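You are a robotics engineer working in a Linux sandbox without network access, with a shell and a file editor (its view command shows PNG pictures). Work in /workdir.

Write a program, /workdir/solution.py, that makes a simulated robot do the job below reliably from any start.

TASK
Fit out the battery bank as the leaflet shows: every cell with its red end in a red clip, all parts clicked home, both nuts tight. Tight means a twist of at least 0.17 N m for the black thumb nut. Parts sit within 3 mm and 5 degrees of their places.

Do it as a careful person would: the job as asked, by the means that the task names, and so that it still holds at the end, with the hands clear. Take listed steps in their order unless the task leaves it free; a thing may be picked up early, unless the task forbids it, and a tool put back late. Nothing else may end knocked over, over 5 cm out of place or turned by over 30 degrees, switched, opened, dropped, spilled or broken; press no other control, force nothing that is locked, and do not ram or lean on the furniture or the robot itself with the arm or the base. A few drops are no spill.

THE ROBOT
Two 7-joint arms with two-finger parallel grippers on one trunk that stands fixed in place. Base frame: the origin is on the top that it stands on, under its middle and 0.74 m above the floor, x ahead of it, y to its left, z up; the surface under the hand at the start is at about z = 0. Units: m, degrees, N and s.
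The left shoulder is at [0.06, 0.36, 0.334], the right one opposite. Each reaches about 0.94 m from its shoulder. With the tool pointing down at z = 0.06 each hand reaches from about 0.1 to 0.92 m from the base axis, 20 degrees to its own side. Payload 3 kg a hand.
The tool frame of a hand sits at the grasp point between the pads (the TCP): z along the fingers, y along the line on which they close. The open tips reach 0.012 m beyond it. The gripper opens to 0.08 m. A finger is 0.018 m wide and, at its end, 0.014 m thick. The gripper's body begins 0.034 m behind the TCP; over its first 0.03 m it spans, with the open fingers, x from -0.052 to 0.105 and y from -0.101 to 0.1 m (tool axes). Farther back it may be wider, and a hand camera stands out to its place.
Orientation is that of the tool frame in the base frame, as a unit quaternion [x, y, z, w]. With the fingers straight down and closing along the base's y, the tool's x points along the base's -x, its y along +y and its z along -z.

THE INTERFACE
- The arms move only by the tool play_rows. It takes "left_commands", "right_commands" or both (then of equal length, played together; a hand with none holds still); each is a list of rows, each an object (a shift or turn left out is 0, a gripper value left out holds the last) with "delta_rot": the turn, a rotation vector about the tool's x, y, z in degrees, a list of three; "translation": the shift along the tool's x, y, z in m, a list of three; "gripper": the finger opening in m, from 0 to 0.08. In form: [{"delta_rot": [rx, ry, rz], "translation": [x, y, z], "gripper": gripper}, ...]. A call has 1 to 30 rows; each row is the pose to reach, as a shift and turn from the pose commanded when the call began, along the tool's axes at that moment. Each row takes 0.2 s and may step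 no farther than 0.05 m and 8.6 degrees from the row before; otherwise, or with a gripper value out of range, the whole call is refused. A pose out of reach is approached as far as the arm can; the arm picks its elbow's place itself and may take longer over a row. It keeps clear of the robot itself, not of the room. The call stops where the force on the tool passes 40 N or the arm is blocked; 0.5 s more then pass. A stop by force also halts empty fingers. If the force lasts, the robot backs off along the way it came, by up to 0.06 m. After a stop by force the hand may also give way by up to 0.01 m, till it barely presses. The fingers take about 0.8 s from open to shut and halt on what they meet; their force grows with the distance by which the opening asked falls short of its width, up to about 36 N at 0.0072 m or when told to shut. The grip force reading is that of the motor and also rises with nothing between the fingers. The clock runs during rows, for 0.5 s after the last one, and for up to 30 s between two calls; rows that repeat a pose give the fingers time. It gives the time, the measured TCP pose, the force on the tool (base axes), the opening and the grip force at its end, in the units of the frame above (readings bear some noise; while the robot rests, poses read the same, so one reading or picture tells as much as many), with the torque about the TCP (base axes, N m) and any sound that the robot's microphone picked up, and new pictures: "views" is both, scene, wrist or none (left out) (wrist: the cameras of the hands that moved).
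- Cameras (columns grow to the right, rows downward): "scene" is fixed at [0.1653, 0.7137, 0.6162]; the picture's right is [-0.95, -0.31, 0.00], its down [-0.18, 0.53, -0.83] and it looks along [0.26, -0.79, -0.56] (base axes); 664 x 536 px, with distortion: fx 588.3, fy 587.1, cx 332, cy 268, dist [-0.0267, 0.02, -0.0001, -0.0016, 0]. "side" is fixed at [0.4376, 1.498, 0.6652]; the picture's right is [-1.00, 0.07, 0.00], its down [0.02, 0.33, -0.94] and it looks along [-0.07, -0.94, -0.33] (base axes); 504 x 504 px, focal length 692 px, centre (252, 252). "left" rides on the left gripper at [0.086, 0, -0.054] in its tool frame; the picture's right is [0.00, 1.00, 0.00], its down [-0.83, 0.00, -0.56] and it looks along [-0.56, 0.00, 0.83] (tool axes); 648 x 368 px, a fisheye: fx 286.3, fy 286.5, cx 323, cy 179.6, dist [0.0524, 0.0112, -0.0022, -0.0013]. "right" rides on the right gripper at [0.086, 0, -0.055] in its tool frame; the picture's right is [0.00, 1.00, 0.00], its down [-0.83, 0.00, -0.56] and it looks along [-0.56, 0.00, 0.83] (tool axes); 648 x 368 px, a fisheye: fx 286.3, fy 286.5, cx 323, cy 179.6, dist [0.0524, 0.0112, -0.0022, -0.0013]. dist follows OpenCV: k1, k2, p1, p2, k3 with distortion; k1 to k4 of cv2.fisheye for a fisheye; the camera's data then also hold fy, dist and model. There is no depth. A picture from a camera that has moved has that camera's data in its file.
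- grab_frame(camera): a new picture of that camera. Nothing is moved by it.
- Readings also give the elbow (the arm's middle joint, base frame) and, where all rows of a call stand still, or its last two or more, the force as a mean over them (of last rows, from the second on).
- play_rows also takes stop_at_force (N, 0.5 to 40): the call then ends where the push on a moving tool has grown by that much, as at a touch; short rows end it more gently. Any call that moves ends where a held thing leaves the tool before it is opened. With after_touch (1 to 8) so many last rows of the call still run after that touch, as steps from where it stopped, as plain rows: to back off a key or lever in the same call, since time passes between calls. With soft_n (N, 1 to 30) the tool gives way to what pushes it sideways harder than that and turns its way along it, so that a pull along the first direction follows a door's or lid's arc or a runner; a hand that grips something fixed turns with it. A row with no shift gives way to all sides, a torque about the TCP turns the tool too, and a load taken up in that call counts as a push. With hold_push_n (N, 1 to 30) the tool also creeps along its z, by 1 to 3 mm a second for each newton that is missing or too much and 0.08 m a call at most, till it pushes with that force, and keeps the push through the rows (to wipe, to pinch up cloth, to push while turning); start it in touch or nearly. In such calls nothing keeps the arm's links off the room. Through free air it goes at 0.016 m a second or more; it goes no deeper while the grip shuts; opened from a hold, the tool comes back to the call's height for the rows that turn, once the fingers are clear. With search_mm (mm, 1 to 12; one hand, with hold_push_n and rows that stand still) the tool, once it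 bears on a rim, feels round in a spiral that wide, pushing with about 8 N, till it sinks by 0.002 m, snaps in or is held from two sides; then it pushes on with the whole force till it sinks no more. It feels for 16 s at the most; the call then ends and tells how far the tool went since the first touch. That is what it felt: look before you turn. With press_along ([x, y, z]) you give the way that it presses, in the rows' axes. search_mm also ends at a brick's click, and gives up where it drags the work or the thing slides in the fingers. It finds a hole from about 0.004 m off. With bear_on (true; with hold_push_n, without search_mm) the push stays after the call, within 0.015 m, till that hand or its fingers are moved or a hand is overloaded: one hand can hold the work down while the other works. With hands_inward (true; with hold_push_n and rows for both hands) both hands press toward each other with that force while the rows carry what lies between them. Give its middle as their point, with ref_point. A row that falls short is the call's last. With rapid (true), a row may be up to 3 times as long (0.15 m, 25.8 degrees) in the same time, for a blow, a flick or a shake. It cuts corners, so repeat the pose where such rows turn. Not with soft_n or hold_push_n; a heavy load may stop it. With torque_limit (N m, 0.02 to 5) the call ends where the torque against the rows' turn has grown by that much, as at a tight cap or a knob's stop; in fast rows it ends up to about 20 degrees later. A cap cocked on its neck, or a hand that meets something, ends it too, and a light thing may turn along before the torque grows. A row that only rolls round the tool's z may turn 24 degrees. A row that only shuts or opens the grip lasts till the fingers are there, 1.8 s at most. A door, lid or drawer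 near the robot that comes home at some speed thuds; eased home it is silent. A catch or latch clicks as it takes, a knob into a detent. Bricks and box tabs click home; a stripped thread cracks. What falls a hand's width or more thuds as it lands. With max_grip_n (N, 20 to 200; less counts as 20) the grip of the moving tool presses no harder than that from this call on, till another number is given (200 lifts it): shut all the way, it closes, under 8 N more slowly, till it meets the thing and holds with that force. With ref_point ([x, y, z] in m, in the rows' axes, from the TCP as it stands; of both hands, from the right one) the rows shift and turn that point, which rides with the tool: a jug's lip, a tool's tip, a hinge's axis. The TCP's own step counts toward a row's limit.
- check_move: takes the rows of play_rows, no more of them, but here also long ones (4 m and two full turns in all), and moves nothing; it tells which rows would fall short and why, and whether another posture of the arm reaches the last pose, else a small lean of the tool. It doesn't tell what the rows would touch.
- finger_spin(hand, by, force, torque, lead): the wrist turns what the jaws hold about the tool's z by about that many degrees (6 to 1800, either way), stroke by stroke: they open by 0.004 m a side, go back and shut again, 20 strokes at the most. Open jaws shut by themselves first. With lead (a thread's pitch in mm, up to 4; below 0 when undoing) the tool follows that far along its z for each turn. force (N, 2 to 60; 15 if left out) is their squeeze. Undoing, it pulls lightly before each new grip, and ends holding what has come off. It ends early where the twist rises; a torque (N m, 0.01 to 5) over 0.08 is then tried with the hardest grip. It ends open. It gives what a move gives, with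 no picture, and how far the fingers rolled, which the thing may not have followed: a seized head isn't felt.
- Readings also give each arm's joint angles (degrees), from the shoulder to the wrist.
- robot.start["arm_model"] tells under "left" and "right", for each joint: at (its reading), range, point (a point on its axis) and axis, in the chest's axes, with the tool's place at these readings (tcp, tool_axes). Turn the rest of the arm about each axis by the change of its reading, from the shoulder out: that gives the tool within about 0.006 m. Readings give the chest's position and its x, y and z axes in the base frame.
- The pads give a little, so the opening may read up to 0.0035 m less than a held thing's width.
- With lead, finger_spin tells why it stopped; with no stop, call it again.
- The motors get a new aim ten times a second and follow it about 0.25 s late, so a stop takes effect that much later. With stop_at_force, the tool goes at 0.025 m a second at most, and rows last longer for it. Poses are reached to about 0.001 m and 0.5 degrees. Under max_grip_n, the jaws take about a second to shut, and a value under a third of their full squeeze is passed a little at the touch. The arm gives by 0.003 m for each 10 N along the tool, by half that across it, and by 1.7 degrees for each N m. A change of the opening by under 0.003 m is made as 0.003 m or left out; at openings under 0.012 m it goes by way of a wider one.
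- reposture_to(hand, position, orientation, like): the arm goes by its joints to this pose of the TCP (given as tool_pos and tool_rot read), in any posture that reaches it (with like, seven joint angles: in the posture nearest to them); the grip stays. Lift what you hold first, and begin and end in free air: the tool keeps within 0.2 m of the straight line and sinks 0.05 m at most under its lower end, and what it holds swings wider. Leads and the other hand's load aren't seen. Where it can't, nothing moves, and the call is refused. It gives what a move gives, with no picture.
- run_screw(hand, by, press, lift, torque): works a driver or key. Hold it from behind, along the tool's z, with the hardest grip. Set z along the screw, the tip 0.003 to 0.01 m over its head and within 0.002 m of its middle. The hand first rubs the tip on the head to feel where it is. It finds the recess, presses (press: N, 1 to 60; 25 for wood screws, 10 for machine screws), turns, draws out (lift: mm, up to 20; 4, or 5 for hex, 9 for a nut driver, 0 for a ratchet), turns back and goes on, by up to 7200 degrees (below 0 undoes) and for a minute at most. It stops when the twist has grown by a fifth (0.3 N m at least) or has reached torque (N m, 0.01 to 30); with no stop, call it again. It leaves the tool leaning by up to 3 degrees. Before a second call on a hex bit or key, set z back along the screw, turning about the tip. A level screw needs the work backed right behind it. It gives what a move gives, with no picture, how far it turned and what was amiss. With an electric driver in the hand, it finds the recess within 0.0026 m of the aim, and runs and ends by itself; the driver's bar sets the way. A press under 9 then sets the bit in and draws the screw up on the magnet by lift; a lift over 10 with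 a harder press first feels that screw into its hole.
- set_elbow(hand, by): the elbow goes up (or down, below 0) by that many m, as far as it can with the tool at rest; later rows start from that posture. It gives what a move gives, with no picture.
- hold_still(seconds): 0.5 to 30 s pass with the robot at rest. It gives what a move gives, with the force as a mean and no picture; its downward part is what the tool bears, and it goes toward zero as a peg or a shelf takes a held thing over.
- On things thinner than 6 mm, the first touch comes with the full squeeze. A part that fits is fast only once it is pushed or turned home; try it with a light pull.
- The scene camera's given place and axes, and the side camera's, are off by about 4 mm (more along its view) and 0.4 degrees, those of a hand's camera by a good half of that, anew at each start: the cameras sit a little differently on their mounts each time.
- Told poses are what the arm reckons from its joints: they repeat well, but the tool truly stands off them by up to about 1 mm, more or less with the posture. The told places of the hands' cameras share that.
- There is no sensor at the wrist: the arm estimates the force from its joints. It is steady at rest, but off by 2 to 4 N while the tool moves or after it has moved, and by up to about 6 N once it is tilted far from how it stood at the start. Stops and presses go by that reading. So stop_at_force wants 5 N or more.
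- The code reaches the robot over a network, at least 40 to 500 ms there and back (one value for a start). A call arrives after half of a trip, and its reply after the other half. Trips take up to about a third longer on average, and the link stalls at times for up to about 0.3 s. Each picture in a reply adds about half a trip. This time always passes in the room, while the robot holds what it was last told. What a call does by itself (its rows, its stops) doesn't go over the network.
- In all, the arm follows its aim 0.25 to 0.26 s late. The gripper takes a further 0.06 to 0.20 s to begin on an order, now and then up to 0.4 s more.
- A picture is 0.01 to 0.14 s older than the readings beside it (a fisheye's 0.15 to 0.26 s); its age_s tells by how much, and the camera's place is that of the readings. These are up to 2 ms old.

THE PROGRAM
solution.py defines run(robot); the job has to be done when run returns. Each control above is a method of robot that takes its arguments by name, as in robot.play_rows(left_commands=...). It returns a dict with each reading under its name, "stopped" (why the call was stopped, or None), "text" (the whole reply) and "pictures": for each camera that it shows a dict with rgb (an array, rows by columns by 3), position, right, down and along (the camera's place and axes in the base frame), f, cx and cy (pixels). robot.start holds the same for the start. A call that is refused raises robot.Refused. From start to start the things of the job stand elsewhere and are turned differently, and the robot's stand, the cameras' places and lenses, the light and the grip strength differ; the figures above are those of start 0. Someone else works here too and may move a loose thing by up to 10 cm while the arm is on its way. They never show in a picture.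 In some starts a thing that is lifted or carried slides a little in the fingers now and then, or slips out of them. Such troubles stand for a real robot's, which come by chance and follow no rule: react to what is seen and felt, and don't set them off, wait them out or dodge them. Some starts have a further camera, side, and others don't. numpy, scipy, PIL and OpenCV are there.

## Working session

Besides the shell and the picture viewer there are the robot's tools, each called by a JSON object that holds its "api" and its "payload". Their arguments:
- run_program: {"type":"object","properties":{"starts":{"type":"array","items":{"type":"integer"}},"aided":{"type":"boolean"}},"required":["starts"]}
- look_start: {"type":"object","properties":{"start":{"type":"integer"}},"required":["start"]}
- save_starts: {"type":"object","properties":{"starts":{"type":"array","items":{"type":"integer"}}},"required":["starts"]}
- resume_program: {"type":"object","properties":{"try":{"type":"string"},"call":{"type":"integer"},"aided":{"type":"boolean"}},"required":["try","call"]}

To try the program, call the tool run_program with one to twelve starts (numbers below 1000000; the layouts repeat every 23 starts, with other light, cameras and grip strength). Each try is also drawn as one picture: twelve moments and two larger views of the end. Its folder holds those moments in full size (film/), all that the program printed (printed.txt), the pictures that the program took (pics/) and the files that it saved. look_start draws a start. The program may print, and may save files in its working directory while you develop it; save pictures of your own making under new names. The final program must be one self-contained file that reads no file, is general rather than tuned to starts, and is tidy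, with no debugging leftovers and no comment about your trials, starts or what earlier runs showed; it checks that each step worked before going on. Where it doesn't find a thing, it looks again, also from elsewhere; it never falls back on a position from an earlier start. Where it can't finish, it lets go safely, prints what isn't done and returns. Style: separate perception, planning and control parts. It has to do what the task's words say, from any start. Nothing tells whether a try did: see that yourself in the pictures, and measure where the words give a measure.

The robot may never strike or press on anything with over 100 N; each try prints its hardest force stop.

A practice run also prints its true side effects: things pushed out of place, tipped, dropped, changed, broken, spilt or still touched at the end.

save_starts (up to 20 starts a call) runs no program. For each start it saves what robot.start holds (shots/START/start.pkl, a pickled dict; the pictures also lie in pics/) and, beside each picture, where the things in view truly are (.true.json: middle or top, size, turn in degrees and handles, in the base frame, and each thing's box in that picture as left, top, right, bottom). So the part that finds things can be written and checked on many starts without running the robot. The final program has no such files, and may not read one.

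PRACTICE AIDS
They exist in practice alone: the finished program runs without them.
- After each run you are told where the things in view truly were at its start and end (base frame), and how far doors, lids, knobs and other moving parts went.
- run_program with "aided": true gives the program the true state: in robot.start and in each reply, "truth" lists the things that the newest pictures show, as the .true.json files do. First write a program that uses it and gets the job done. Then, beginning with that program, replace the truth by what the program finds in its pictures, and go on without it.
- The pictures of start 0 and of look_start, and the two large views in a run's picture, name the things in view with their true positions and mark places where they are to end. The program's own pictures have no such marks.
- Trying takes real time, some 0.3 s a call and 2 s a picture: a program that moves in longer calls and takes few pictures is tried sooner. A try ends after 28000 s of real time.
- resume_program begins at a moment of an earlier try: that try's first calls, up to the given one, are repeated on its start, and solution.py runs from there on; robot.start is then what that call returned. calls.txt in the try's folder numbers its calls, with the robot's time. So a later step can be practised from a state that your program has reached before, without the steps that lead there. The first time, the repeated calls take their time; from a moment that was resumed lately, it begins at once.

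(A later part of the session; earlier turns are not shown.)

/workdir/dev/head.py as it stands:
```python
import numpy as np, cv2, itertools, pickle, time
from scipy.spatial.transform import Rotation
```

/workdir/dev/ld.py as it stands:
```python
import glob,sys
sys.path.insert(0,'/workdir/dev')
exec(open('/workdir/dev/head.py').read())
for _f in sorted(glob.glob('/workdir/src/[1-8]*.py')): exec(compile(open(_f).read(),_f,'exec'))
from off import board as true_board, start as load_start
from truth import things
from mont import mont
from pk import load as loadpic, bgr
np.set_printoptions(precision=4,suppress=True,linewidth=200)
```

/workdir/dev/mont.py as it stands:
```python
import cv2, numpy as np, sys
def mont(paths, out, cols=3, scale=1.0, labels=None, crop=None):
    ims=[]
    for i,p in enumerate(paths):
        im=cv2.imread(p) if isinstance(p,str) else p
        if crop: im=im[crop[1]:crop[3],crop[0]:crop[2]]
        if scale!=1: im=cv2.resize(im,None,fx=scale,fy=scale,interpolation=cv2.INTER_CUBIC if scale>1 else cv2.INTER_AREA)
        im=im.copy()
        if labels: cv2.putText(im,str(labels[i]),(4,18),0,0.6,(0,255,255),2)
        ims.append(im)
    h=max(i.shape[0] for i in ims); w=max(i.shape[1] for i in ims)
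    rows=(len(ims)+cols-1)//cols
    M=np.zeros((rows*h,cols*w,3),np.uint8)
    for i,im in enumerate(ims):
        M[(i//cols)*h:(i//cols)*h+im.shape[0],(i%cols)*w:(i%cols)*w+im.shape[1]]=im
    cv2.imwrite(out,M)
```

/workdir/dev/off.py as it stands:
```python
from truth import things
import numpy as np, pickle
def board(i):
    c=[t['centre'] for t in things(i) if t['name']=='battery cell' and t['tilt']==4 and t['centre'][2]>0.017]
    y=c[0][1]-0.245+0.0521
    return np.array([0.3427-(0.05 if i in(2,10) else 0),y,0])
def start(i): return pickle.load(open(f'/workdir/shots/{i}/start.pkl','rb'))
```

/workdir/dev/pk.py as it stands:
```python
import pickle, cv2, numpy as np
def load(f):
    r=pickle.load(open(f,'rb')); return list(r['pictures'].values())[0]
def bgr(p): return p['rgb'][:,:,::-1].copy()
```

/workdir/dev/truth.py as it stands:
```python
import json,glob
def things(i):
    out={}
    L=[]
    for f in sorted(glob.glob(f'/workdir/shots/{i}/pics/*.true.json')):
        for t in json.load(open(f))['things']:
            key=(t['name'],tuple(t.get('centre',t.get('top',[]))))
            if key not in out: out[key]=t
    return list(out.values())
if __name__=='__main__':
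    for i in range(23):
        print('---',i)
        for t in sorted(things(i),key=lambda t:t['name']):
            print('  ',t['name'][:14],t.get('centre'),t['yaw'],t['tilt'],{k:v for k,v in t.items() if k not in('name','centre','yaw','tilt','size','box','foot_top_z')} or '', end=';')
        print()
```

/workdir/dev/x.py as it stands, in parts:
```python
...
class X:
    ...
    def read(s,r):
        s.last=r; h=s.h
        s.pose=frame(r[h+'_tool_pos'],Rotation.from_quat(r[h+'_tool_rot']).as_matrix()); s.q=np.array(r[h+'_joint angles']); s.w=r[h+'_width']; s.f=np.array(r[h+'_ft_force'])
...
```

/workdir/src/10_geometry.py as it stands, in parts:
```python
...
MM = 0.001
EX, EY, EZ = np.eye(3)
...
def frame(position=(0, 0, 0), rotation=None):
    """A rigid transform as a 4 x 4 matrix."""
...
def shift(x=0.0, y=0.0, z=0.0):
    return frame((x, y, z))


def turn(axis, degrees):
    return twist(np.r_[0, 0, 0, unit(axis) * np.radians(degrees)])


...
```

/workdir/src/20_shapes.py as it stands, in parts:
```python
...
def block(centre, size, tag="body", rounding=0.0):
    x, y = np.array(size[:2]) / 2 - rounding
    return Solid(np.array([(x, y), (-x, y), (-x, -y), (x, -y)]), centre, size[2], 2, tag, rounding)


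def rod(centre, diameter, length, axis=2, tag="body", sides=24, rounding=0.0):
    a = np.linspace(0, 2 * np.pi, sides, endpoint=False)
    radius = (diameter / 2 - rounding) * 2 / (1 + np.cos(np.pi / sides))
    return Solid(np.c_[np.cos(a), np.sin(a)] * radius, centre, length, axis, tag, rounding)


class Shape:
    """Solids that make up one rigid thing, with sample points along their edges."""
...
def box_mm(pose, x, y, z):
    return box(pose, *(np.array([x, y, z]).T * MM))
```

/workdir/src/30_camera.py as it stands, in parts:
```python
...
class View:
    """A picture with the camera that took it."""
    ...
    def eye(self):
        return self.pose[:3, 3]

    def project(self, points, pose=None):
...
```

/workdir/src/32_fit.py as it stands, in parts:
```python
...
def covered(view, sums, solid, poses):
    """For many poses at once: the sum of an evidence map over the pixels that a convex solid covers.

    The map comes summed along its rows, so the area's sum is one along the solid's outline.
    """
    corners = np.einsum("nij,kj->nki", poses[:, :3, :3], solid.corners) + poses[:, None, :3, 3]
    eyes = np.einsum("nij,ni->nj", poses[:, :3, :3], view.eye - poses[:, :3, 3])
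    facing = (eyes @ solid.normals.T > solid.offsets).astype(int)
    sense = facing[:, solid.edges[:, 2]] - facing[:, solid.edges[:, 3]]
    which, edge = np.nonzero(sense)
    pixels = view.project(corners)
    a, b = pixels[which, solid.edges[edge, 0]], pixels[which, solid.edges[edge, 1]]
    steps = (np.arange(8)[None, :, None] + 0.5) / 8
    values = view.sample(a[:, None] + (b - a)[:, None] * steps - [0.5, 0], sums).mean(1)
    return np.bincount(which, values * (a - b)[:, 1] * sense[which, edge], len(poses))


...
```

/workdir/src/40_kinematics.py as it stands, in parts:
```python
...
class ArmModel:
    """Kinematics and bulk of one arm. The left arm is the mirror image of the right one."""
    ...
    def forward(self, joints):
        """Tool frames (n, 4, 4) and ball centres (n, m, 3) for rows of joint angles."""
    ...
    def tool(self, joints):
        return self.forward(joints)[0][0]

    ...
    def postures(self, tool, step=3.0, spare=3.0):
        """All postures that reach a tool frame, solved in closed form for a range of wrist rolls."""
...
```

{"api": "run_program", "payload": {"starts": [0,1,2,3,4,5], "aided": true}}

```text
start 0: the program ran to its end; ended at 30 s after 10 calls; force stops 0; side effects: none; picture: runs/010_start0/film.png
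truly, at the start (base frame, m): cell cover middle [0.493, 0.03, 0.011], turned -90.0 degrees; yellow fuse middle [0.311, -0.406, 0.005], turned -95.0 degrees; green fuse middle [0.563, -0.164, 0.005], turned 48.0 degrees; orange fuse middle [0.531, -0.245, 0.005], turned -10.0 degrees; blue fuse middle [0.492, -0.172, 0.005], turned 50.0 degrees; black relay middle [0.438, -0.107, 0.014], turned 52.0 degrees; purple relay middle [0.142, 0.051, 0.014], turned -137.0 degrees; volt meter middle [0.286, -0.182, 0.014], turned 178.0 degrees; charging module middle [0.162, -0.257, 0.015], turned -14.0 degrees; isolator link middle [0.601, -0.261, 0.008], turned -162.0 degrees; battery cell middle [0.262, 0.245, 0.018], turned -90.0 degrees; battery cell middle [0.3, 0.245, 0.018], turned 90.0 degrees; battery cell middle [0.34, 0.245, 0.018], turned -90.0 degrees; battery cell middle [0.378, 0.245, 0.018], turned -90.0 degrees; battery cell middle [0.416, 0.245, 0.018], turned 90.0 degrees; battery cell middle [0.54, 0.168, 0.011], turned -4.0 degrees
truly, at the end (base frame, m): cell cover middle [0.493, 0.03, 0.011], turned -90.0 degrees; yellow fuse middle [0.311, -0.406, 0.005], turned -95.0 degrees; green fuse middle [0.563, -0.164, 0.005], turned 48.0 degrees; orange fuse middle [0.531, -0.245, 0.005], turned -10.0 degrees; blue fuse middle [0.492, -0.172, 0.005], turned 50.0 degrees; black relay middle [0.438, -0.107, 0.014], turned 52.0 degrees; purple relay middle [0.142, 0.051, 0.014], turned -137.0 degrees; volt meter middle [0.286, -0.182, 0.014], turned 178.0 degrees; charging module middle [0.162, -0.257, 0.015], turned -14.0 degrees; isolator link middle [0.601, -0.261, 0.008], turned -162.0 degrees; battery cell middle [0.262, 0.245, 0.018], turned -90.0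 degrees; battery cell middle [0.3, 0.245, 0.018], turned 90.0 degrees; battery cell middle [0.34, 0.245, 0.018], turned -90.0 degrees; battery cell middle [0.378, 0.245, 0.018], turned -90.0 degrees; battery cell middle [0.416, 0.245, 0.018], turned 90.0 degrees; battery cell middle [0.54, 0.168, 0.011], turned -4.0 degrees
1798148341.2395117
2.9 2.515784502029419
5.9 4.784900665283203
8.9 7.946336984634399
11.9 10.454392671585083
14.9 13.887477159500122
17.9 16.014437198638916
26.106451272964478
28.696603298187256
30.728010654449463
32.34963035583496

start 1: the program ran to its end; ended at 29 s after 10 calls; force stops 0; side effects: none; picture: runs/010_start1/film.png
truly, at the start (base frame, m): cell cover middle [0.493, -0.07, 0.011], turned -90.0 degrees; yellow fuse middle [0.082, -0.139, 0.005], turned 42.0 degrees; green fuse middle [0.456, -0.235, 0.005], turned -108.0 degrees; orange fuse middle [0.304, -0.496, 0.005], turned 166.0 degrees; blue fuse middle [0.155, -0.171, 0.005], turned -177.0 degrees; black relay middle [0.539, -0.336, 0.014], turned 37.0 degrees; purple relay middle [0.143, -0.098, 0.014], turned -82.0 degrees; volt meter middle [0.603, -0.414, 0.014], turned -108.0 degrees; charging module middle [0.438, -0.472, 0.015], turned 53.0 degrees; isolator link middle [0.203, -0.408, 0.008], turned -142.0 degrees; battery cell middle [0.171, 0.183, 0.011], turned 151.0 degrees; battery cell middle [0.3, 0.145, 0.018], turned 90.0 degrees; battery cell middle [0.34, 0.145, 0.018], turned -90.0 degrees; battery cell middle [0.378, 0.145, 0.018], turned -90.0 degrees; battery cell middle [0.416, 0.145, 0.018], turned 90.0 degrees; battery cell middle [0.54, 0.129, 0.011], turned -135.0 degrees
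truly, at the end (base frame, m): cell cover middle [0.493, -0.07, 0.011], turned -90.0 degrees; yellow fuse middle [0.082, -0.139, 0.005], turned 42.0 degrees; green fuse middle [0.456, -0.235, 0.005], turned -108.0 degrees; orange fuse middle [0.304, -0.496, 0.005], turned 166.0 degrees; blue fuse middle [0.155, -0.171, 0.005], turned -177.0 degrees; black relay middle [0.539, -0.336, 0.014], turned 37.0 degrees; purple relay middle [0.143, -0.098, 0.014], turned -82.0 degrees; volt meter middle [0.603, -0.414, 0.014], turned -108.0 degrees; charging module middle [0.438, -0.472, 0.015], turned 53.0 degrees; isolator link middle [0.203, -0.408, 0.008], turned -142.0 degrees; battery cell middle [0.171, 0.183, 0.011], turned 151.0 degrees; battery cell middle [0.3, 0.145, 0.018], turned 90.0 degrees; battery cell middle [0.34, 0.145, 0.018], turned -90.0 degrees; battery cell middle [0.378, 0.145, 0.018], turned -90.0 degrees; battery cell middle [0.416, 0.145, 0.018], turned 90.0 degrees; battery cell middle [0.54, 0.129, 0.011], turned -135.0 degrees
1798148304.6990254
2.8 2.6742982864379883
5.8 5.007904529571533
8.7 8.462447881698608
11.6 10.874728441238403
14.5 14.332566261291504
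17.4 16.651098489761353
26.29475426673889
29.968141317367554
32.84106087684631
34.782702922821045

start 2: the program ran to its end; ended at 29 s after 10 calls; force stops 0; side effects: none; picture: runs/010_start2/film.png
truly, at the start (base frame, m): cell cover middle [0.452, -0.281, 0.011], turned -88.0 degrees; yellow fuse middle [0.307, -0.533, 0.005], turned 174.0 degrees; green fuse middle [0.371, -0.531, 0.005], turned -22.0 degrees; blue fuse middle [0.263, -0.737, 0.005], turned -121.0 degrees; black relay middle [0.438, -0.472, 0.014], turned -110.0 degrees; purple relay middle [0.075, -0.638, 0.014], turned -172.0 degrees; volt meter middle [0.567, -0.645, 0.014], turned -164.0 degrees; charging module middle [0.496, -0.478, 0.015], turned -143.0 degrees; isolator link middle [0.187, -0.753, 0.008], turned -168.0 degrees; battery cell middle [0.157, -0.104, 0.015], turned 22.0 degrees; battery cell middle [0.25, -0.105, 0.018], turned 90.0 degrees; battery cell middle [0.29, -0.105, 0.018], turned -90.0 degrees; battery cell middle [0.328, -0.105, 0.018], turned -90.0 degrees; battery cell middle [0.366, -0.105, 0.018], turned 90.0 degrees; battery cell middle [0.473, -0.139, 0.011], turned -121.0 degrees; black thumb nut middle [0.489, -0.54, 0.008], turned -55.0 degrees
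truly, at the end (base frame, m): cell cover middle [0.452, -0.281, 0.011], turned -88.0 degrees; yellow fuse middle [0.307, -0.533, 0.005], turned 174.0 degrees; green fuse middle [0.371, -0.531, 0.005], turned -22.0 degrees; blue fuse middle [0.263, -0.737, 0.005], turned -121.0 degrees; black relay middle [0.438, -0.472, 0.014], turned -110.0 degrees; purple relay middle [0.075, -0.638, 0.014], turned -172.0 degrees; volt meter middle [0.567, -0.645, 0.014], turned -164.0 degrees; charging module middle [0.496, -0.478, 0.015], turned -143.0 degrees; isolator link middle [0.187, -0.753, 0.008], turned -168.0 degrees; battery cell middle [0.157, -0.104, 0.015], turned 22.0 degrees; battery cell middle [0.25, -0.105, 0.018], turned 90.0 degrees; battery cell middle [0.29, -0.105, 0.018], turned -90.0 degrees; battery cell middle [0.328, -0.105, 0.018], turned -90.0 degrees; battery cell middle [0.366, -0.105, 0.018], turned 90.0 degrees; battery cell middle [0.473, -0.139, 0.011], turned -121.0 degrees; black thumb nut middle [0.489, -0.54, 0.008], turned -55.0 degrees
1798148339.8328578
2.8 2.853257894515991
5.8 5.3634538650512695
8.7 8.827813148498535
11.6 11.00345778465271
14.5 13.935814142227173
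17.4 16.110201358795166
25.633683919906616
28.116285800933838
30.13201355934143
31.85557532310486

start 3: the program ran to its end; ended at 29 s after 10 calls; force stops 0; side effects: none; picture: runs/010_start3/film.png
truly, at the start (base frame, m): cell cover middle [0.514, -0.36, 0.011], turned -93.0 degrees; yellow fuse middle [0.536, -0.716, 0.005], turned -4.0 degrees; green fuse middle [0.147, -0.44, 0.005], turned -103.0 degrees; orange fuse middle [0.595, -0.668, 0.005], turned -96.0 degrees; blue fuse middle [0.298, -0.849, 0.005], turned 163.0 degrees; black relay middle [0.537, -0.553, 0.014], turned -172.0 degrees; purple relay middle [0.073, -0.582, 0.014], turned -113.0 degrees; volt meter middle [0.385, -0.766, 0.013], turned 32.0 degrees; charging module middle [0.153, -0.628, 0.015], turned 28.0 degrees; isolator link middle [0.463, -0.527, 0.008], turned -170.0 degrees; battery cell middle [0.122, -0.168, 0.011], turned -95.0 degrees; battery cell middle [0.3, -0.155, 0.018], turned 90.0 degrees; battery cell middle [0.34, -0.155, 0.018], turned -90.0 degrees; battery cell middle [0.378, -0.155, 0.018], turned -90.0 degrees; battery cell middle [0.416, -0.155, 0.018], turned 90.0 degrees; battery cell middle [0.498, -0.235, 0.01], turned 16.0 degrees
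truly, at the end (base frame, m): cell cover middle [0.514, -0.36, 0.011], turned -93.0 degrees; yellow fuse middle [0.536, -0.716, 0.005], turned -4.0 degrees; green fuse middle [0.147, -0.44, 0.005], turned -103.0 degrees; orange fuse middle [0.595, -0.668, 0.005], turned -96.0 degrees; blue fuse middle [0.298, -0.849, 0.005], turned 163.0 degrees; black relay middle [0.537, -0.553, 0.014], turned -172.0 degrees; purple relay middle [0.073, -0.582, 0.014], turned -113.0 degrees; volt meter middle [0.385, -0.766, 0.013], turned 32.0 degrees; charging module middle [0.153, -0.628, 0.015], turned 28.0 degrees; isolator link middle [0.463, -0.527, 0.008], turned -170.0 degrees; battery cell middle [0.122, -0.168, 0.011], turned -95.0 degrees; battery cell middle [0.3, -0.155, 0.018], turned 90.0 degrees; battery cell middle [0.34, -0.155, 0.018], turned -90.0 degrees; battery cell middle [0.378, -0.155, 0.018], turned -90.0 degrees; battery cell middle [0.416, -0.155, 0.018], turned 90.0 degrees; battery cell middle [0.498, -0.235, 0.01], turned 16.0 degrees
1798148304.0830846
2.8 2.5889787673950195
5.7 5.603914976119995
8.5 9.254459381103516
11.4 11.849546194076538
14.2 14.639861822128296
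17.1 17.496148586273193
26.888142108917236
30.446038484573364
33.11582660675049
35.039180517196655

start 4: the program ran to its end; ended at 28 s after 10 calls; force stops 0; side effects: none; picture: runs/010_start4/film.png
truly, at the start (base frame, m): cell cover middle [0.497, -0.268, 0.011], turned -87.0 degrees; yellow fuse middle [0.192, -0.355, 0.005], turned 101.0 degrees; green fuse middle [0.266, -0.703, 0.005], turned 137.0 degrees; orange fuse middle [0.511, -0.623, 0.005], turned 20.0 degrees; blue fuse middle [0.55, -0.508, 0.005], turned -122.0 degrees; black relay middle [0.171, -0.452, 0.014], turned -21.0 degrees; purple relay middle [0.135, -0.596, 0.014], turned -154.0 degrees; volt meter middle [0.446, -0.465, 0.013], turned -136.0 degrees; charging module middle [0.379, -0.726, 0.015], turned 174.0 degrees; isolator link middle [0.205, -0.694, 0.008], turned 71.0 degrees; battery cell middle [0.108, 0.009, 0.011], turned 31.0 degrees; battery cell middle [0.3, -0.055, 0.018], turned 90.0 degrees; battery cell middle [0.34, -0.055, 0.018], turned -90.0 degrees; battery cell middle [0.378, -0.055, 0.018], turned -90.0 degrees; battery cell middle [0.399, -0.113, 0.01], turned -176.0 degrees; battery cell middle [0.532, -0.029, 0.011], turned 97.0 degrees
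truly, at the end (base frame, m): cell cover middle [0.497, -0.268, 0.011], turned -87.0 degrees; yellow fuse middle [0.192, -0.355, 0.005], turned 101.0 degrees; green fuse middle [0.266, -0.703, 0.005], turned 137.0 degrees; orange fuse middle [0.511, -0.623, 0.005], turned 20.0 degrees; blue fuse middle [0.55, -0.508, 0.005], turned -122.0 degrees; black relay middle [0.171, -0.452, 0.014], turned -21.0 degrees; purple relay middle [0.135, -0.596, 0.014], turned -154.0 degrees; volt meter middle [0.446, -0.465, 0.013], turned -136.0 degrees; charging module middle [0.379, -0.726, 0.015], turned 174.0 degrees; isolator link middle [0.205, -0.694, 0.008], turned 71.0 degrees; battery cell middle [0.108, 0.009, 0.011], turned 31.0 degrees; battery cell middle [0.3, -0.055, 0.018], turned 90.0 degrees; battery cell middle [0.34, -0.055, 0.018], turned -90.0 degrees; battery cell middle [0.378, -0.055, 0.018], turned -90.0 degrees; battery cell middle [0.399, -0.113, 0.01], turned -176.0 degrees; battery cell middle [0.532, -0.029, 0.011], turned 97.0 degrees
1798148303.0749054
2.8 2.920106887817383
5.5 5.332977533340454
8.3 9.026923656463623
11.1 10.96264362335205
13.9 13.869655132293701
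16.6 16.434065580368042
25.736504554748535
28.260146379470825
30.03887391090393
31.87770104408264

start 5: the program ran to its end; ended at 28 s after 10 calls; force stops 0; side effects: none; picture: runs/010_start5/film.png
truly, at the start (base frame, m): cell cover middle [0.507, 0.024, 0.011], turned -87.0 degrees; yellow fuse middle [0.511, -0.281, 0.005], turned -23.0 degrees; green fuse middle [0.108, -0.061, 0.005], turned -20.0 degrees; orange fuse middle [0.521, -0.358, 0.005], turned -93.0 degrees; blue fuse middle [0.17, -0.007, 0.005], turned 9.0 degrees; black relay middle [0.301, -0.427, 0.014], turned -154.0 degrees; purple relay middle [0.45, -0.146, 0.014], turned 74.0 degrees; volt meter middle [0.214, -0.228, 0.014], turned -104.0 degrees; charging module middle [0.598, -0.257, 0.015], turned 47.0 degrees; isolator link middle [0.384, -0.375, 0.008], turned 148.0 degrees; battery cell middle [0.165, 0.154, 0.011], turned -120.0 degrees; battery cell middle [0.3, 0.245, 0.018], turned 90.0 degrees; battery cell middle [0.34, 0.245, 0.018], turned -90.0 degrees; battery cell middle [0.378, 0.245, 0.018], turned -90.0 degrees; battery cell middle [0.416, 0.245, 0.018], turned 90.0 degrees; battery cell middle [0.497, 0.164, 0.011], turned 177.0 degrees
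truly, at the end (base frame, m): cell cover middle [0.507, 0.024, 0.011], turned -87.0 degrees; yellow fuse middle [0.511, -0.281, 0.005], turned -23.0 degrees; green fuse middle [0.108, -0.061, 0.005], turned -20.0 degrees; orange fuse middle [0.521, -0.358, 0.005], turned -93.0 degrees; blue fuse middle [0.17, -0.007, 0.005], turned 9.0 degrees; black relay middle [0.301, -0.427, 0.014], turned -154.0 degrees; purple relay middle [0.45, -0.146, 0.014], turned 74.0 degrees; volt meter middle [0.214, -0.228, 0.014], turned -104.0 degrees; charging module middle [0.598, -0.257, 0.015], turned 47.0 degrees; isolator link middle [0.384, -0.375, 0.008], turned 148.0 degrees; battery cell middle [0.165, 0.154, 0.011], turned -120.0 degrees; battery cell middle [0.3, 0.245, 0.018], turned 90.0 degrees; battery cell middle [0.34, 0.245, 0.018], turned -90.0 degrees; battery cell middle [0.378, 0.245, 0.018], turned -90.0 degrees; battery cell middle [0.416, 0.245, 0.018], turned 90.0 degrees; battery cell middle [0.497, 0.164, 0.011], turned 177.0 degrees
1798148305.3350368
2.8 2.673159599304199
5.7 5.344794273376465
8.5 8.257160663604736
11.3 10.280990600585938
14.2 13.37946891784668
17.0 16.141029834747314
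24.501439571380615
27.733614921569824
29.90956687927246
32.307634115219116
```

```bash
cd /workdir; for f in runs/01[0-9]_*/printed.txt; do echo $f; cat $f | cut -c1-16| tr '\n' '|'; done
```

```text
runs/010_start0/printed.txt
1798148341.23951|2.9 2.5157845020|5.9 4.7849006652|8.9 7.9463369846|11.9 10.45439267|14.9 13.88747715|17.9 16.01443719|26.1064512729644|28.6966032981872|30.7280106544494|32.3496303558349|runs/010_start1/printed.txt
1798148304.69902|2.8 2.6742982864|5.8 5.0079045295|8.7 8.4624478816|11.6 10.87472844|14.5 14.33256626|17.4 16.65109848|26.2947542667388|29.9681413173675|32.8410608768463|34.7827029228210|runs/010_start2/printed.txt
1798148339.83285|2.8 2.8532578945|5.8 5.3634538650|8.7 8.8278131484|11.6 11.00345778|14.5 13.93581414|17.4 16.11020135|25.6336839199066|28.1162858009338|30.1320135593414|31.8555753231048|runs/010_start3/printed.txt
1798148304.08308|2.8 2.5889787673|5.7 5.6039149761|8.5 9.2544593811|11.4 11.84954619|14.2 14.63986182|17.1 17.49614858|26.8881421089172|30.4460384845733|33.1158266067504|35.0391805171966|runs/010_start4/printed.txt
1798148303.07490|2.8 2.9201068878|5.5 5.3329775333|8.3 9.0269236564|11.1 10.96264362|13.9 13.86965513|16.6 16.43406558|25.7365045547485|28.2601463794708|30.0388739109039|31.8777010440826|runs/010_start5/printed.txt
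1798148305.33503|2.8 2.6731595993|5.7 5.3447942733|8.5 8.2571606636|11.3 10.28099060|14.2 13.37946891|17.0 16.14102983|24.5014395713806|27.7336149215698|29.9095668792724|32.3076341152191|
```

```bash
cd /workdir
python - <<'E'
exec(open('dev/ld.py').read())
ims=[]
for i in (0,3,9,10,14,17):
    s=load_start(i); b=true_board(i); v=View(s['pictures']['scene'])
    im=bgr(s['pictures']['scene']).copy()
    for x in range(-300,500,100):
        p=v.project(b+np.c_[np.full(60,x),np.linspace(-600,800,60),np.zeros(60)]*MM); cv2.polylines(im,[p.astype(np.int32)],0,(0,255,0) if x else (0,0,255),1)
    for y in range(-600,900,100):
        p=v.project(b+np.c_[np.linspace(-300,400,30),np.full(30,y),np.zeros(30)]*MM); cv2.polylines(im,[p.astype(np.int32)],0,(255,255,0) if y else (0,0,255),1)
    ims.append(im); print(i,b,v.eye, 'side' in s['pictures'])
mont(ims,'view/a.png',3)
print([ (i,round(true_board(i)[1],3),'side' in load_start(i)['pictures'],load_start(i)['pictures']['scene']['position']) for i in range(23)])
E
```

```text
0 [0.3427 0.0521 0.    ] [0.1653 0.7137 0.6162] True
3 [ 0.3427 -0.3479  0.    ] [0.4718 0.6424 0.8432] True
9 [ 0.3427 -0.4479  0.    ] [0.1286 0.2535 0.8214] True
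10 [ 0.2927 -0.3979  0.    ] [ 0.2795 -0.2987  1.1535] True
14 [ 0.3427 -0.4479  0.    ] [-0.04    0.1385  0.9234] True
17 [ 0.3427 -0.4479  0.    ] [ 0.4313 -0.2076  1.1472] True
[(0, np.float64(0.052), True, array([0.1653, 0.7137, 0.6162])), (1, np.float64(-0.048), True, array([0.1419, 0.6243, 0.6816])), (2, np.float64(-0.298), True, array([0.0954, 0.0844, 0.9606])), (3, np.float64(-0.348), True, array([0.4718, 0.6424, 0.8432])), (4, np.float64(-0.248), True, array([0.0221, 0.2109, 0.8869])), (5, np.float64(0.052), True, array([0.067 , 1.1035, 0.5498])), (6, np.float64(0.052), True, array([0.3214, 0.6716, 0.6628])), (7, np.float64(-0.248), True, array([0.1008, 0.2225, 0.8579])), (8, np.float64(-0.348), True, array([-0.0431,  0.289 ,  0.638 ])), (9, np.float64(-0.448), True, array([0.1286, 0.2535, 0.8214])), (10, np.float64(-0.398), True, array([ 0.2795, -0.2987,  1.1535])), (11, np.float64(0.052), True, array([0.2193, 0.6348, 0.725 ])), (12, np.float64(-0.048), True, array([-0.2087,  0.2692,  0.7944])), (13, np.float64(-0.048), True, array([0.4236, 0.5019, 0.8205])), (14, np.float64(-0.448), True, array([-0.04  ,  0.1385,  0.9234])), (15, np.float64(0.052), True, array([0.4121, 0.9084, 0.9857])), (16, np.float64(-0.048), True, array([0.4237, 0.4673, 0.8099])), (17, np.float64(-0.448), True, array([ 0.4313, -0.2076,  1.1472])), (18, np.float64(0.052), True, array([0.1955, 1.038 , 0.8324])), (19, np.float64(-0.048), True, array([0.2082, 0.5439, 0.7303])), (20, np.float64(0.052), True, array([0.4789, 0.4979, 0.8848])), (21, np.float64(-0.348), True, array([0.0129, 0.0904, 0.8819])), (22, np.float64(-0.048), True, array([0.3114, 0.5874, 0.6596]))]
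```

View /workdir/view/a.png

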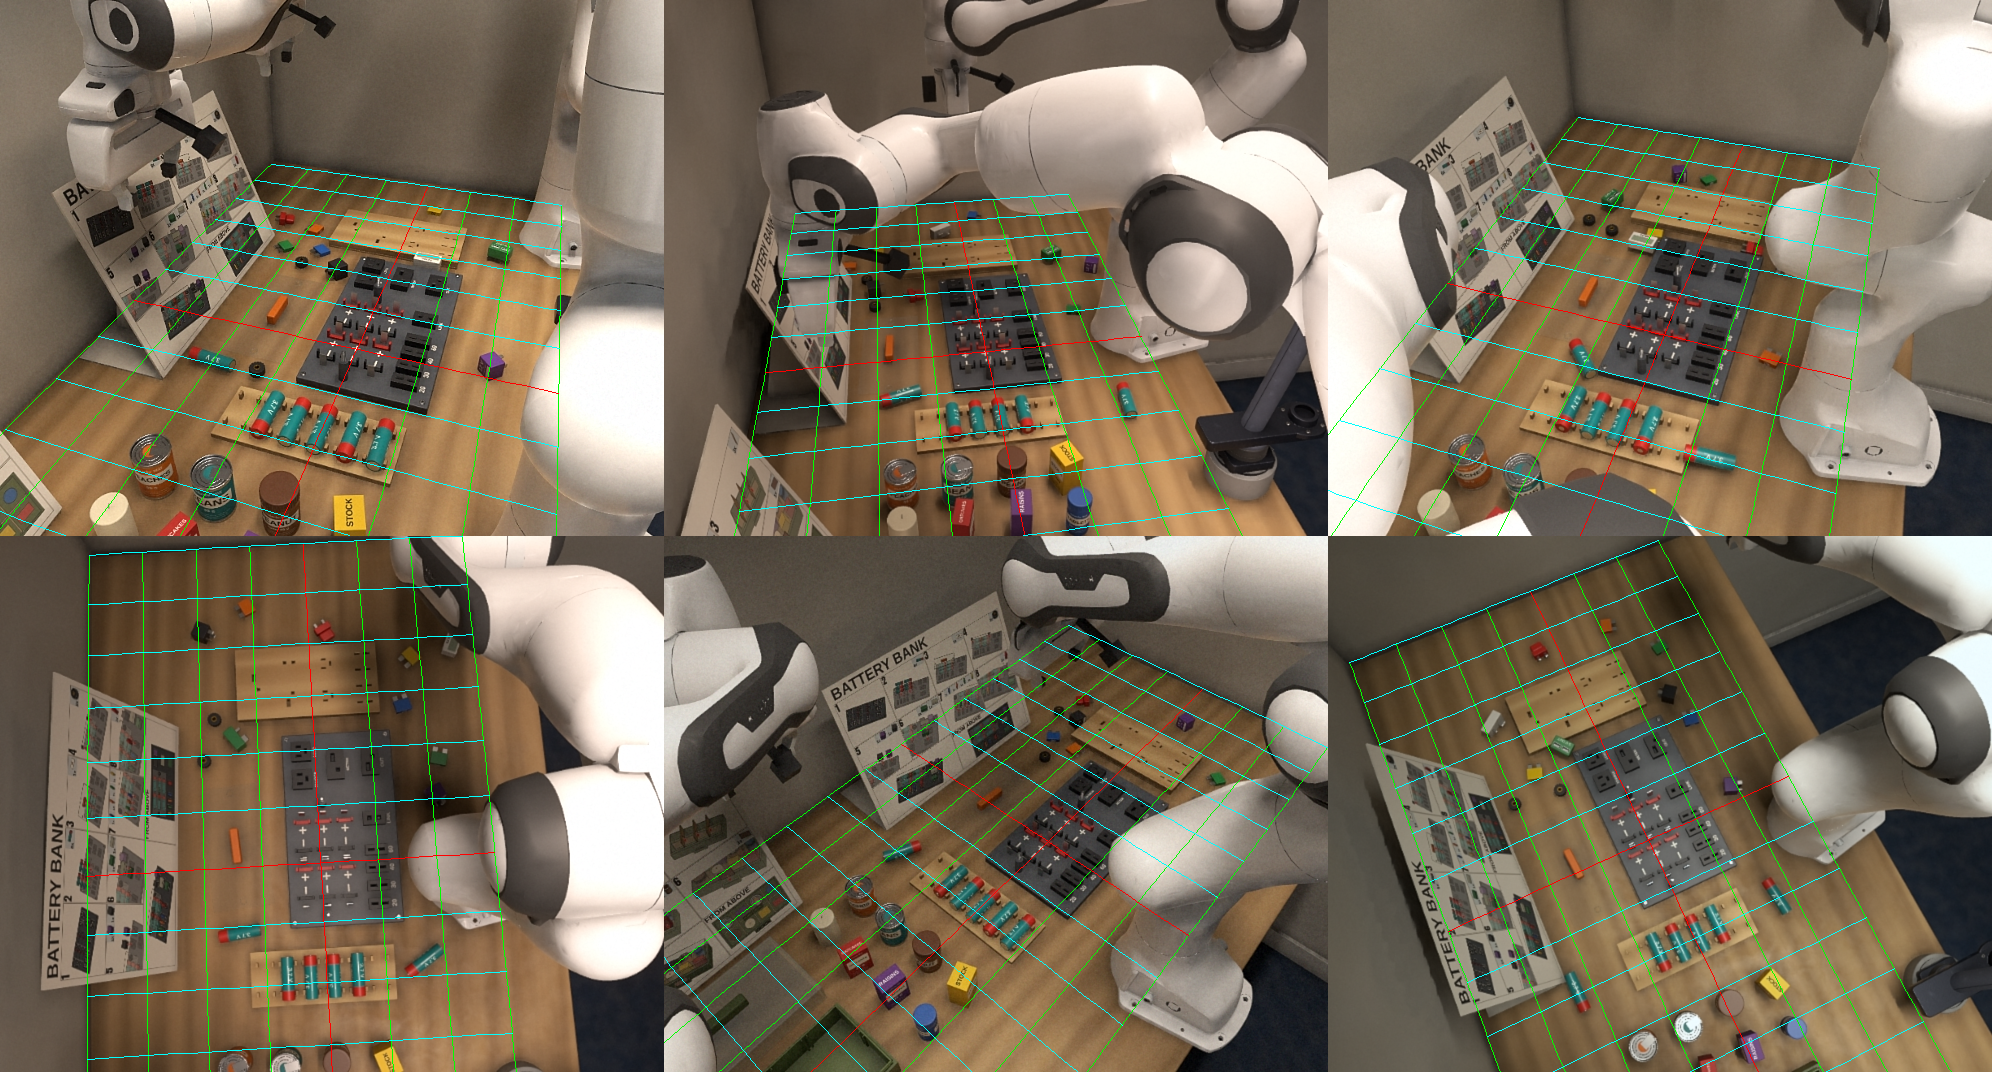

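```bash
cd /workdir && cat > src/22_parts.py <<'E'
# ======================================================================================
# The things of the job (mm). A part's frame is upright when the part is in its place; the
# board's frame lies on the bench under the middle of the six cells, with the fuses toward -x.
# ======================================================================================

class Kind:
    """A kind of part: its shape, its colour, the turns that leave it the same, and where it may be pinched."""

    def __init__(self, name, solids, colour, pinches, twins=(np.eye(4),)):
        self.name, self.colour, self.pinches = name, colour, pinches
        self.shape = Shape(solids)
        self.twins = np.array(twins)
        self.body = self.shape.solids[0]
        corners = np.concatenate([s.corners for s in self.shape.solids if s.tag in ("body", "cap")])
        self.middle = (corners.min(0) + corners.max(0)) / 2
        self.radius = np.linalg.norm(self.shape.corners - self.middle, axis=1).max()
        self.grasps = None


def turns_about(axis, count):
    return [turn(axis, 360 * k / count) for k in range(count)]


def pins(*rows):
    return [block((x, y, -5), (a, b, 10), "pin") for x, y, a, b in rows]


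def fuse(colour):
    return Kind(colour + " fuse", [block((0, 0, 11), (29, 9, 22), rounding=0.5),
                                   *pins((-8.5, 0, 8.3, 1.5), (8.5, 0, 8.3, 1.5))],
                colour, [(0, 0), (0, 1)], turns_about(EZ, 2))


def relay(colour):
    return Kind(colour + " relay", [block((0, 0, 13), (28, 28, 26), rounding=0.5),
                                    *pins((4, -8, 6.4, 1.4), (4, 8, 6.4, 1.4), (-8, 0, 1.4, 6.4))],
                colour, [(0, 0), (0, 1)])


CELL = Kind("cell", [rod((0, 7.75, 0), 21.2, 54, 1, rounding=0.9), rod((0, -27, 0), 21.2, 15.5, 1, "cap", rounding=0.9)],
            "teal", [(None, 0), (None, 1)], turns_about(EY, 24))
COVER = Kind("cover", [block((0, 0, 12.5), (12.6, 59.5, 19), rounding=1.8), block((0, 0, 1.5), (104, 212, 3), "clear")],
             "orange", [(0, 0)], turns_about(EZ, 2))
NUT = Kind("nut", [rod((0, 0, 10.5), 23.6, 11), rod((0, 0, 2.5), 11, 5, tag="hub"), rod((0, 0, 16), 9.9, 0.1, tag="print")],
           "black", [(0, 0), (None, 2)], turns_about(EZ, 12))
METER = Kind("volt meter", [block((0, 0, 9), (26, 48, 18), rounding=0.8), *pins((4, -11, 4, 12), (-4, 11, 4, 4))],
             "white", [(0, 0), (0, 1)])
CHARGER = Kind("charging module", [block((0, 0, 10), (26, 40, 20), rounding=0.8), *pins((4, 9, 4, 12), (-4, -9, 4, 4))],
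               "green", [(0, 0), (0, 1)])
LINK = Kind("isolator link", [block((0, 0, 6), (30, 16, 12), rounding=1), block((0, 0, 21), (22, 12, 18), rounding=2.5),
                              *pins((-8, 0, 4, 4), (8, 0, 4, 4))],
            "red", [(0, 0), (0, 1), (1, 0), (1, 1)], turns_about(EZ, 2))

SOCKET_TOP = 27.0
# Plug-in parts in the leaflet's order: kind, the socket's middle and its size.
SOCKETS = [(relay("black"), (32, -137.8), (34, 34)), (relay("purple"), (32, -186.6), (34, 34)),
           (METER, (-26, -162), (30, 54)), (CHARGER, (-86, -162), (30, 46)),
           (fuse("yellow"), (-86, 80), (37.5, 18)), (fuse("green"), (-86, 50), (37.5, 18)),
           (fuse("orange"), (-86, 20), (37.5, 18)), (fuse("blue"), (-86, -10), (37.5, 18)),
           (LINK, (-86, -64), (37.5, 24))]
CELL_PLACES = [(x, y) for y in (-40, 40) for x in (0, -36, 36)]
STUDS = [(0, -94), (0, 94)]
# All steps in the leaflet's order: kind and place.
STEPS = ([(CELL, (x, y, 29)) for x, y in CELL_PLACES] + [(COVER, (0, 0, 48))]
         + [(NUT, (x, y, 51)) for x, y in STUDS] + [(kind, (x, y, SOCKET_TOP)) for kind, (x, y), _ in SOCKETS])

BOARD_TOP = 15.7
BOARD = Shape([block((-30, -53.5, BOARD_TOP / 2), (188, 330, BOARD_TOP), "plate")]
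              + [block((x, y, (SOCKET_TOP + BOARD_TOP) / 2), (a, b, SOCKET_TOP - BOARD_TOP), "socket")
                 for _, (x, y), (a, b) in SOCKETS]
              + [block((0, y + side * 24.5, 25), (101, 6, 19), "clip") for y in (-40, 40) for side in (-1, 1)]
              + [block((0, y + side * 37.5, 28), (82, 4, 24), "clip") for y in (-40, 40) for side in (-1, 1)]
              + [rod((x, y, 32), 13, 32, tag="post", sides=12) for x, y in STUDS]
              + [rod((x, y, 57), 6, 18, tag="post", sides=12) for x, y in STUDS], spacing=4)
# The white marks between the clips: x, y, and whether the mark is a plus.
MARKS = [(x, y, plus) for x in (-36, 0, 36) for y, plus in ((50.9, False), (29.1, True), (-29.1, False), (-50.9, True))]

# The fittings beside the board, and the zones round it that the arms stay out of.
FITTINGS = Shape([block((14.5, 192.5, 3.5), (241, 95, 7), "rack"), block((17.5, -318.5, 8.5), (255, 133, 17), "stand")]
                 + [block((14.5, 193 + side * 24, 13), (225, 6, 12), "pegs") for side in (-1, 1)], spacing=4)
KEEP_OUT = [((410, 900), (-900, 1500), (0, 1500)), ((-700, 900), (-900, -600), (0, 1500)),
            ((-130, 410), (300, 1500), (0, 110)), ((230, 410), (355, 1500), (0, 310))]
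# The leaflet's frame lies at the middle of its foot, with x toward its back.
LEAFLET_WIDTH, LEAFLET_HEIGHT, LEAFLET_LEAN = 425, 308, 20
E
cat > src/42_clearance.py <<'E'


FINGER_REACH = 0.012
FULL_OPENING = 0.08
# The hand in its tool frame (mm): x, y and z spans, and the room that each piece wants round it.
# The fingers' pieces are given for one finger, with y from its pad.
HAND_PIECES = (((-25, 25), (-101, 101), (-60, -34), 4), ((-32, 32), (-101, 101), (-104, -55), 4),
               ((-52, -30), (-20, 20), (-88, -42), 4), ((72, 112), (-18, 18), (-82, -42), 4),
               ((30, 80), (-10, 10), (-100, -60), 4))
FINGER_PIECES = (((-9, 9), (0, 14), (-7, 12), 0), ((-9, 9), (2, 20), (-15, -7), 0.5),
                 ((-10.5, 10.5), (2, 26), (-34, -15), 0.5))
# The camera pole between the arms (base frame, mm).
POLE = [box_mm(np.eye(4), (-48, 48), (-48, 48), (0, 90)), box_mm(np.eye(4), (-112, 72), (-38, 38), (80, 115)),
        box_mm(shift(z=0.1) @ turn(EY, -12), (-28, 28), (-28, 28), (0, 560))]


def hand_boxes(opening):
    """The hand's boxes in its tool frame for one or many openings, grown by the room that they want."""
    spans = np.array([piece[:3] for piece in HAND_PIECES + FINGER_PIECES * 2], float) * MM
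    room = np.array([piece[3] for piece in HAND_PIECES + FINGER_PIECES * 2]) * MM
    side = np.repeat([0, 1, -1], [len(HAND_PIECES), len(FINGER_PIECES), len(FINGER_PIECES)])
    boxes = np.zeros(np.shape(opening) + (len(spans), 5, 3))
    boxes[..., :3, :] = np.eye(3)
    boxes[..., 3, :] = spans.mean(2)
    boxes[..., 3, 1] = side * (boxes[..., 3, 1] + np.asarray(opening)[..., None] / 2)
    boxes[..., 4, :] = np.diff(spans)[..., 0] / 2 + room[:, None]
    return boxes


def placed(boxes, frames):
    """Boxes (m, 5, 3) or (n, m, 5, 3) carried by frames (n, 4, 4)."""
    boxes = np.broadcast_to(boxes, (len(frames),) + np.shape(boxes)[-3:])
    out = boxes @ frames[:, None, :3, :3].swapaxes(-1, -2)
    out[..., 3, :] += frames[:, None, :3, 3]
    out[..., 4, :] = boxes[..., 4, :]
    return out


def point_gaps(points, boxes):
    """The distance from each point (..., 3) to each box (m, 5, 3); below 0 inside it."""
    axes = boxes[:, :3].reshape(-1, 3)
    local = (points @ axes.T).reshape(points.shape[:-1] + (len(boxes), 3))
    over = np.abs(local - np.einsum("mij,mj->mi", boxes[:, :3], boxes[:, 3])) - boxes[:, 4]
    return np.sqrt((np.maximum(over, 0) ** 2).sum(-1)) + np.minimum(over.max(-1), 0)


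def box_gaps(a, b):
    """For pairs of boxes: the widest gap along any separating axis; below 0 where they overlap."""
    R = a[:, :3] @ b[:, :3].swapaxes(1, 2)
    size = np.abs(R)
    t = np.einsum("nij,nj->ni", a[:, :3], b[:, 3] - a[:, 3])
    ha, hb = a[:, 4], b[:, 4]
    faces_a = np.abs(t) - ha - np.einsum("nij,nj->ni", size, hb)
    faces_b = np.abs(np.einsum("nij,ni->nj", R, t)) - hb - np.einsum("nij,ni->nj", size, ha)
    p, q = [1, 2, 0], [2, 0, 1]
    edges = (np.abs(t[:, q, None] * R[:, p] - t[:, p, None] * R[:, q])
             - ha[:, p, None] * size[:, q] - ha[:, q, None] * size[:, p]
             - hb[:, None, p] * size[:, :, q] - hb[:, None, q] * size[:, :, p])
    length = np.sqrt(np.maximum(1 - R ** 2, 0))
    edges = np.where(length > 0.05, edges / np.maximum(length, 0.05), -1)
    return np.maximum(np.maximum(faces_a.max(1), faces_b.max(1)), edges.max((1, 2)))


def least_gaps(movers, fixed, enough=0.03):
    """For each set of boxes (n, k, 5, 3): its least gap to any fixed box, up to the gap that is enough."""
    gaps = np.full(len(movers), enough)
    if len(fixed) and len(movers):
        reach = np.linalg.norm(movers[..., 4, :], axis=-1)
        row, piece, other = np.nonzero(point_gaps(movers[..., 3, :], fixed) - reach[..., None] < enough)
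        np.minimum.at(gaps, row, box_gaps(movers[row, piece], fixed[other]))
    return gaps


def floor_gaps(movers):
    """For each set of boxes: the height of its lowest corner."""
    return (movers[..., 3, 2] - (np.abs(movers[..., :3, 2]) * movers[..., 4, :]).sum(-1)).min(-1)


def ball_gaps(movers, centres, radii):
    """For each set of boxes (n, k, 5, 3): its least gap to balls (m, 3) or to its own balls (n, m, 3)."""
    local = (centres[..., None, :, :] - movers[..., 3:4, :]) @ movers[..., :3, :].swapaxes(-1, -2)
    over = np.maximum(np.abs(local) - movers[..., 4:5, :], 0)
    return (np.sqrt((over ** 2).sum(-1)) - radii).min((1, 2))


def foot_boxes(model):
    under = frame(model.shoulder * [1, 1, 0])
    return [box_mm(under, (-155, 20), (-96, 96), (0, 22)), box_mm(under, (0, 60), (-62, 62), (0, 22))]


class Space:
    """What one arm has to keep clear of: boxes, and the balls of the other arm."""

    LINK_ROOM = 0.008
    MOVING = ArmModel.LINK >= 2
    TRUNK, FOREARM = ArmModel.LINK <= 2, ArmModel.LINK >= 5
    BEHIND_WRIST = (ArmModel.LINK <= 4) | ((ArmModel.LINK == 5) & (ArmModel.BALLS[:, 3] < -60))

    def __init__(self, model, boxes, balls=np.zeros((0, 4))):
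        self.model, self.balls = model, balls
        self.boxes = np.array(list(boxes) + POLE + foot_boxes(model))
        tops = self.boxes[:, 3, 2] + (np.abs(self.boxes[:, :3, 2]) * self.boxes[:, 4]).sum(1)
        self.tall = self.boxes[tops > 0.045]

    def beside(self, model, joints, load):
        """This space with another arm standing in it; load is that arm's boxes in its tool frame."""
        tools, balls = model.forward(joints)
        space = Space(self.model, list(placed(load, tools)[0]) + foot_boxes(model), np.c_[balls[0], model.RADIUS])
        space.boxes, space.tall = np.r_[self.boxes, space.boxes], np.r_[self.tall, space.tall]
        return space

    def hand_room(self, tools, load, enough=0.03):
        """The clearance of a hand's boxes (in its tool frame) at each of the tool frames."""
        movers = placed(load, tools)
        room = np.minimum(least_gaps(movers, self.boxes, enough), floor_gaps(movers))
        if len(self.balls):
            room = np.minimum(room, ball_gaps(movers, self.balls[:, :3], self.balls[:, 3]))
        return room

    def link_room(self, joints, load):
        """The clearance of the arm's links, and of the hand from the arm itself, for each posture."""
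        tools, balls = self.model.forward(joints)
        radius = self.model.RADIUS
        centres, size = balls[:, self.MOVING], radius[self.MOVING] + self.LINK_ROOM
        room = (np.minimum(point_gaps(centres, self.tall).min(2), centres[..., 2] - 0.045) - size).min(1)
        if len(self.balls):
            apart = np.linalg.norm(centres[:, :, None] - self.balls[:, :3], axis=-1)
            room = np.minimum(room, (apart - size[:, None] - self.balls[:, 3]).min((1, 2)))
        apart = np.linalg.norm(balls[:, self.TRUNK, None] - balls[:, None, self.FOREARM], axis=-1)
        room = np.minimum(room, (apart - radius[self.TRUNK, None] - radius[self.FOREARM]).min((1, 2)))
        return np.minimum(room, ball_gaps(placed(load, tools), balls[:, self.BEHIND_WRIST], radius[self.BEHIND_WRIST]))

    def room(self, joints, load):
        return np.minimum(self.link_room(joints, load), self.hand_room(self.model.forward(joints)[0], load))


def bench_boxes(board, leaflet):
    """The boxes of all that stays where it is, given the frames of the board and of the leaflet."""
    half = LEAFLET_WIDTH / 2 + 4
    return (BOARD.boxes(board) + FITTINGS.boxes(board) + [box_mm(board, *zone) for zone in KEEP_OUT]
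            + [box_mm(leaflet @ turn(EY, LEAFLET_LEAN), (-3, 160), (-half, half), (0, LEAFLET_HEIGHT + 4))])
E
cat > dev/t1.py <<'E'
exec(open('/workdir/dev/ld.py').read())
s=load_start(0); b=frame(true_board(0)); lf=b@shift(0.25,-0.066)
for h,qs in (('left',[[21.4,1.6,-3.4,160.9,0.4,17.4,-72.5],[11.9,7.2,21.,163.1,-17.,10.1,-9.3],[15.3,-20.,3.7,162.1,2.,37.8,17.1],[59.2,-16.4,0.7,152.6,-29.2,37.2,-97.7]]),('right',[[100.7187,-63.5398,-86.4154,168.9423,-81.0702,64.75,-1.5],[0,-45,0,135,0,90,0]])):
    m=ArmModel(s,h); sp=Space(m,bench_boxes(b,lf)); q=np.array(qs)
    print(sp.link_room(q,hand_boxes(0.03)),sp.room(q,hand_boxes(0.03)),m.tool(q[-1]))
q=np.random.default_rng(0).uniform(m.limits[:,0],m.limits[:,1],(40,7)); sp2=sp.beside(ArmModel(s,'left'),np.array([0,-45,0,135,0,90,0.]),hand_boxes(0.08))
for f in (lambda:m.forward(q),lambda:sp2.link_room(q,hand_boxes(0.03)),lambda:sp2.room(q,hand_boxes(0.03)),lambda:m.postures(m.tool(np.array([0,-45,0,135,0,90,0.])),1.5)):
    t=time.time(); [f() for _ in range(20)]; print((time.time()-t)/20*1000,'ms')
E
python dev/t1.py
```

```text
[0.0916 0.0782 0.0889 0.1092] [0.027  0.0081 0.03   0.03  ] [[ 0.9392 -0.0001  0.3434  0.3   ]
 [-0.001  -1.      0.0023  0.0003]
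 [ 0.3434 -0.0025 -0.9392  0.2496]
 [ 0.      0.      0.      1.    ]]
[-0.1623  0.0648] [-0.1623  0.03  ] [[-1.     -0.     -0.      0.3668]
 [-0.      1.     -0.     -0.3601]
 [ 0.     -0.     -1.      0.4911]
 [ 0.      0.      0.      1.    ]]
0.3450632095336914 ms
5.509090423583984 ms
8.4700345993042 ms
0.6654500961303711 ms
```

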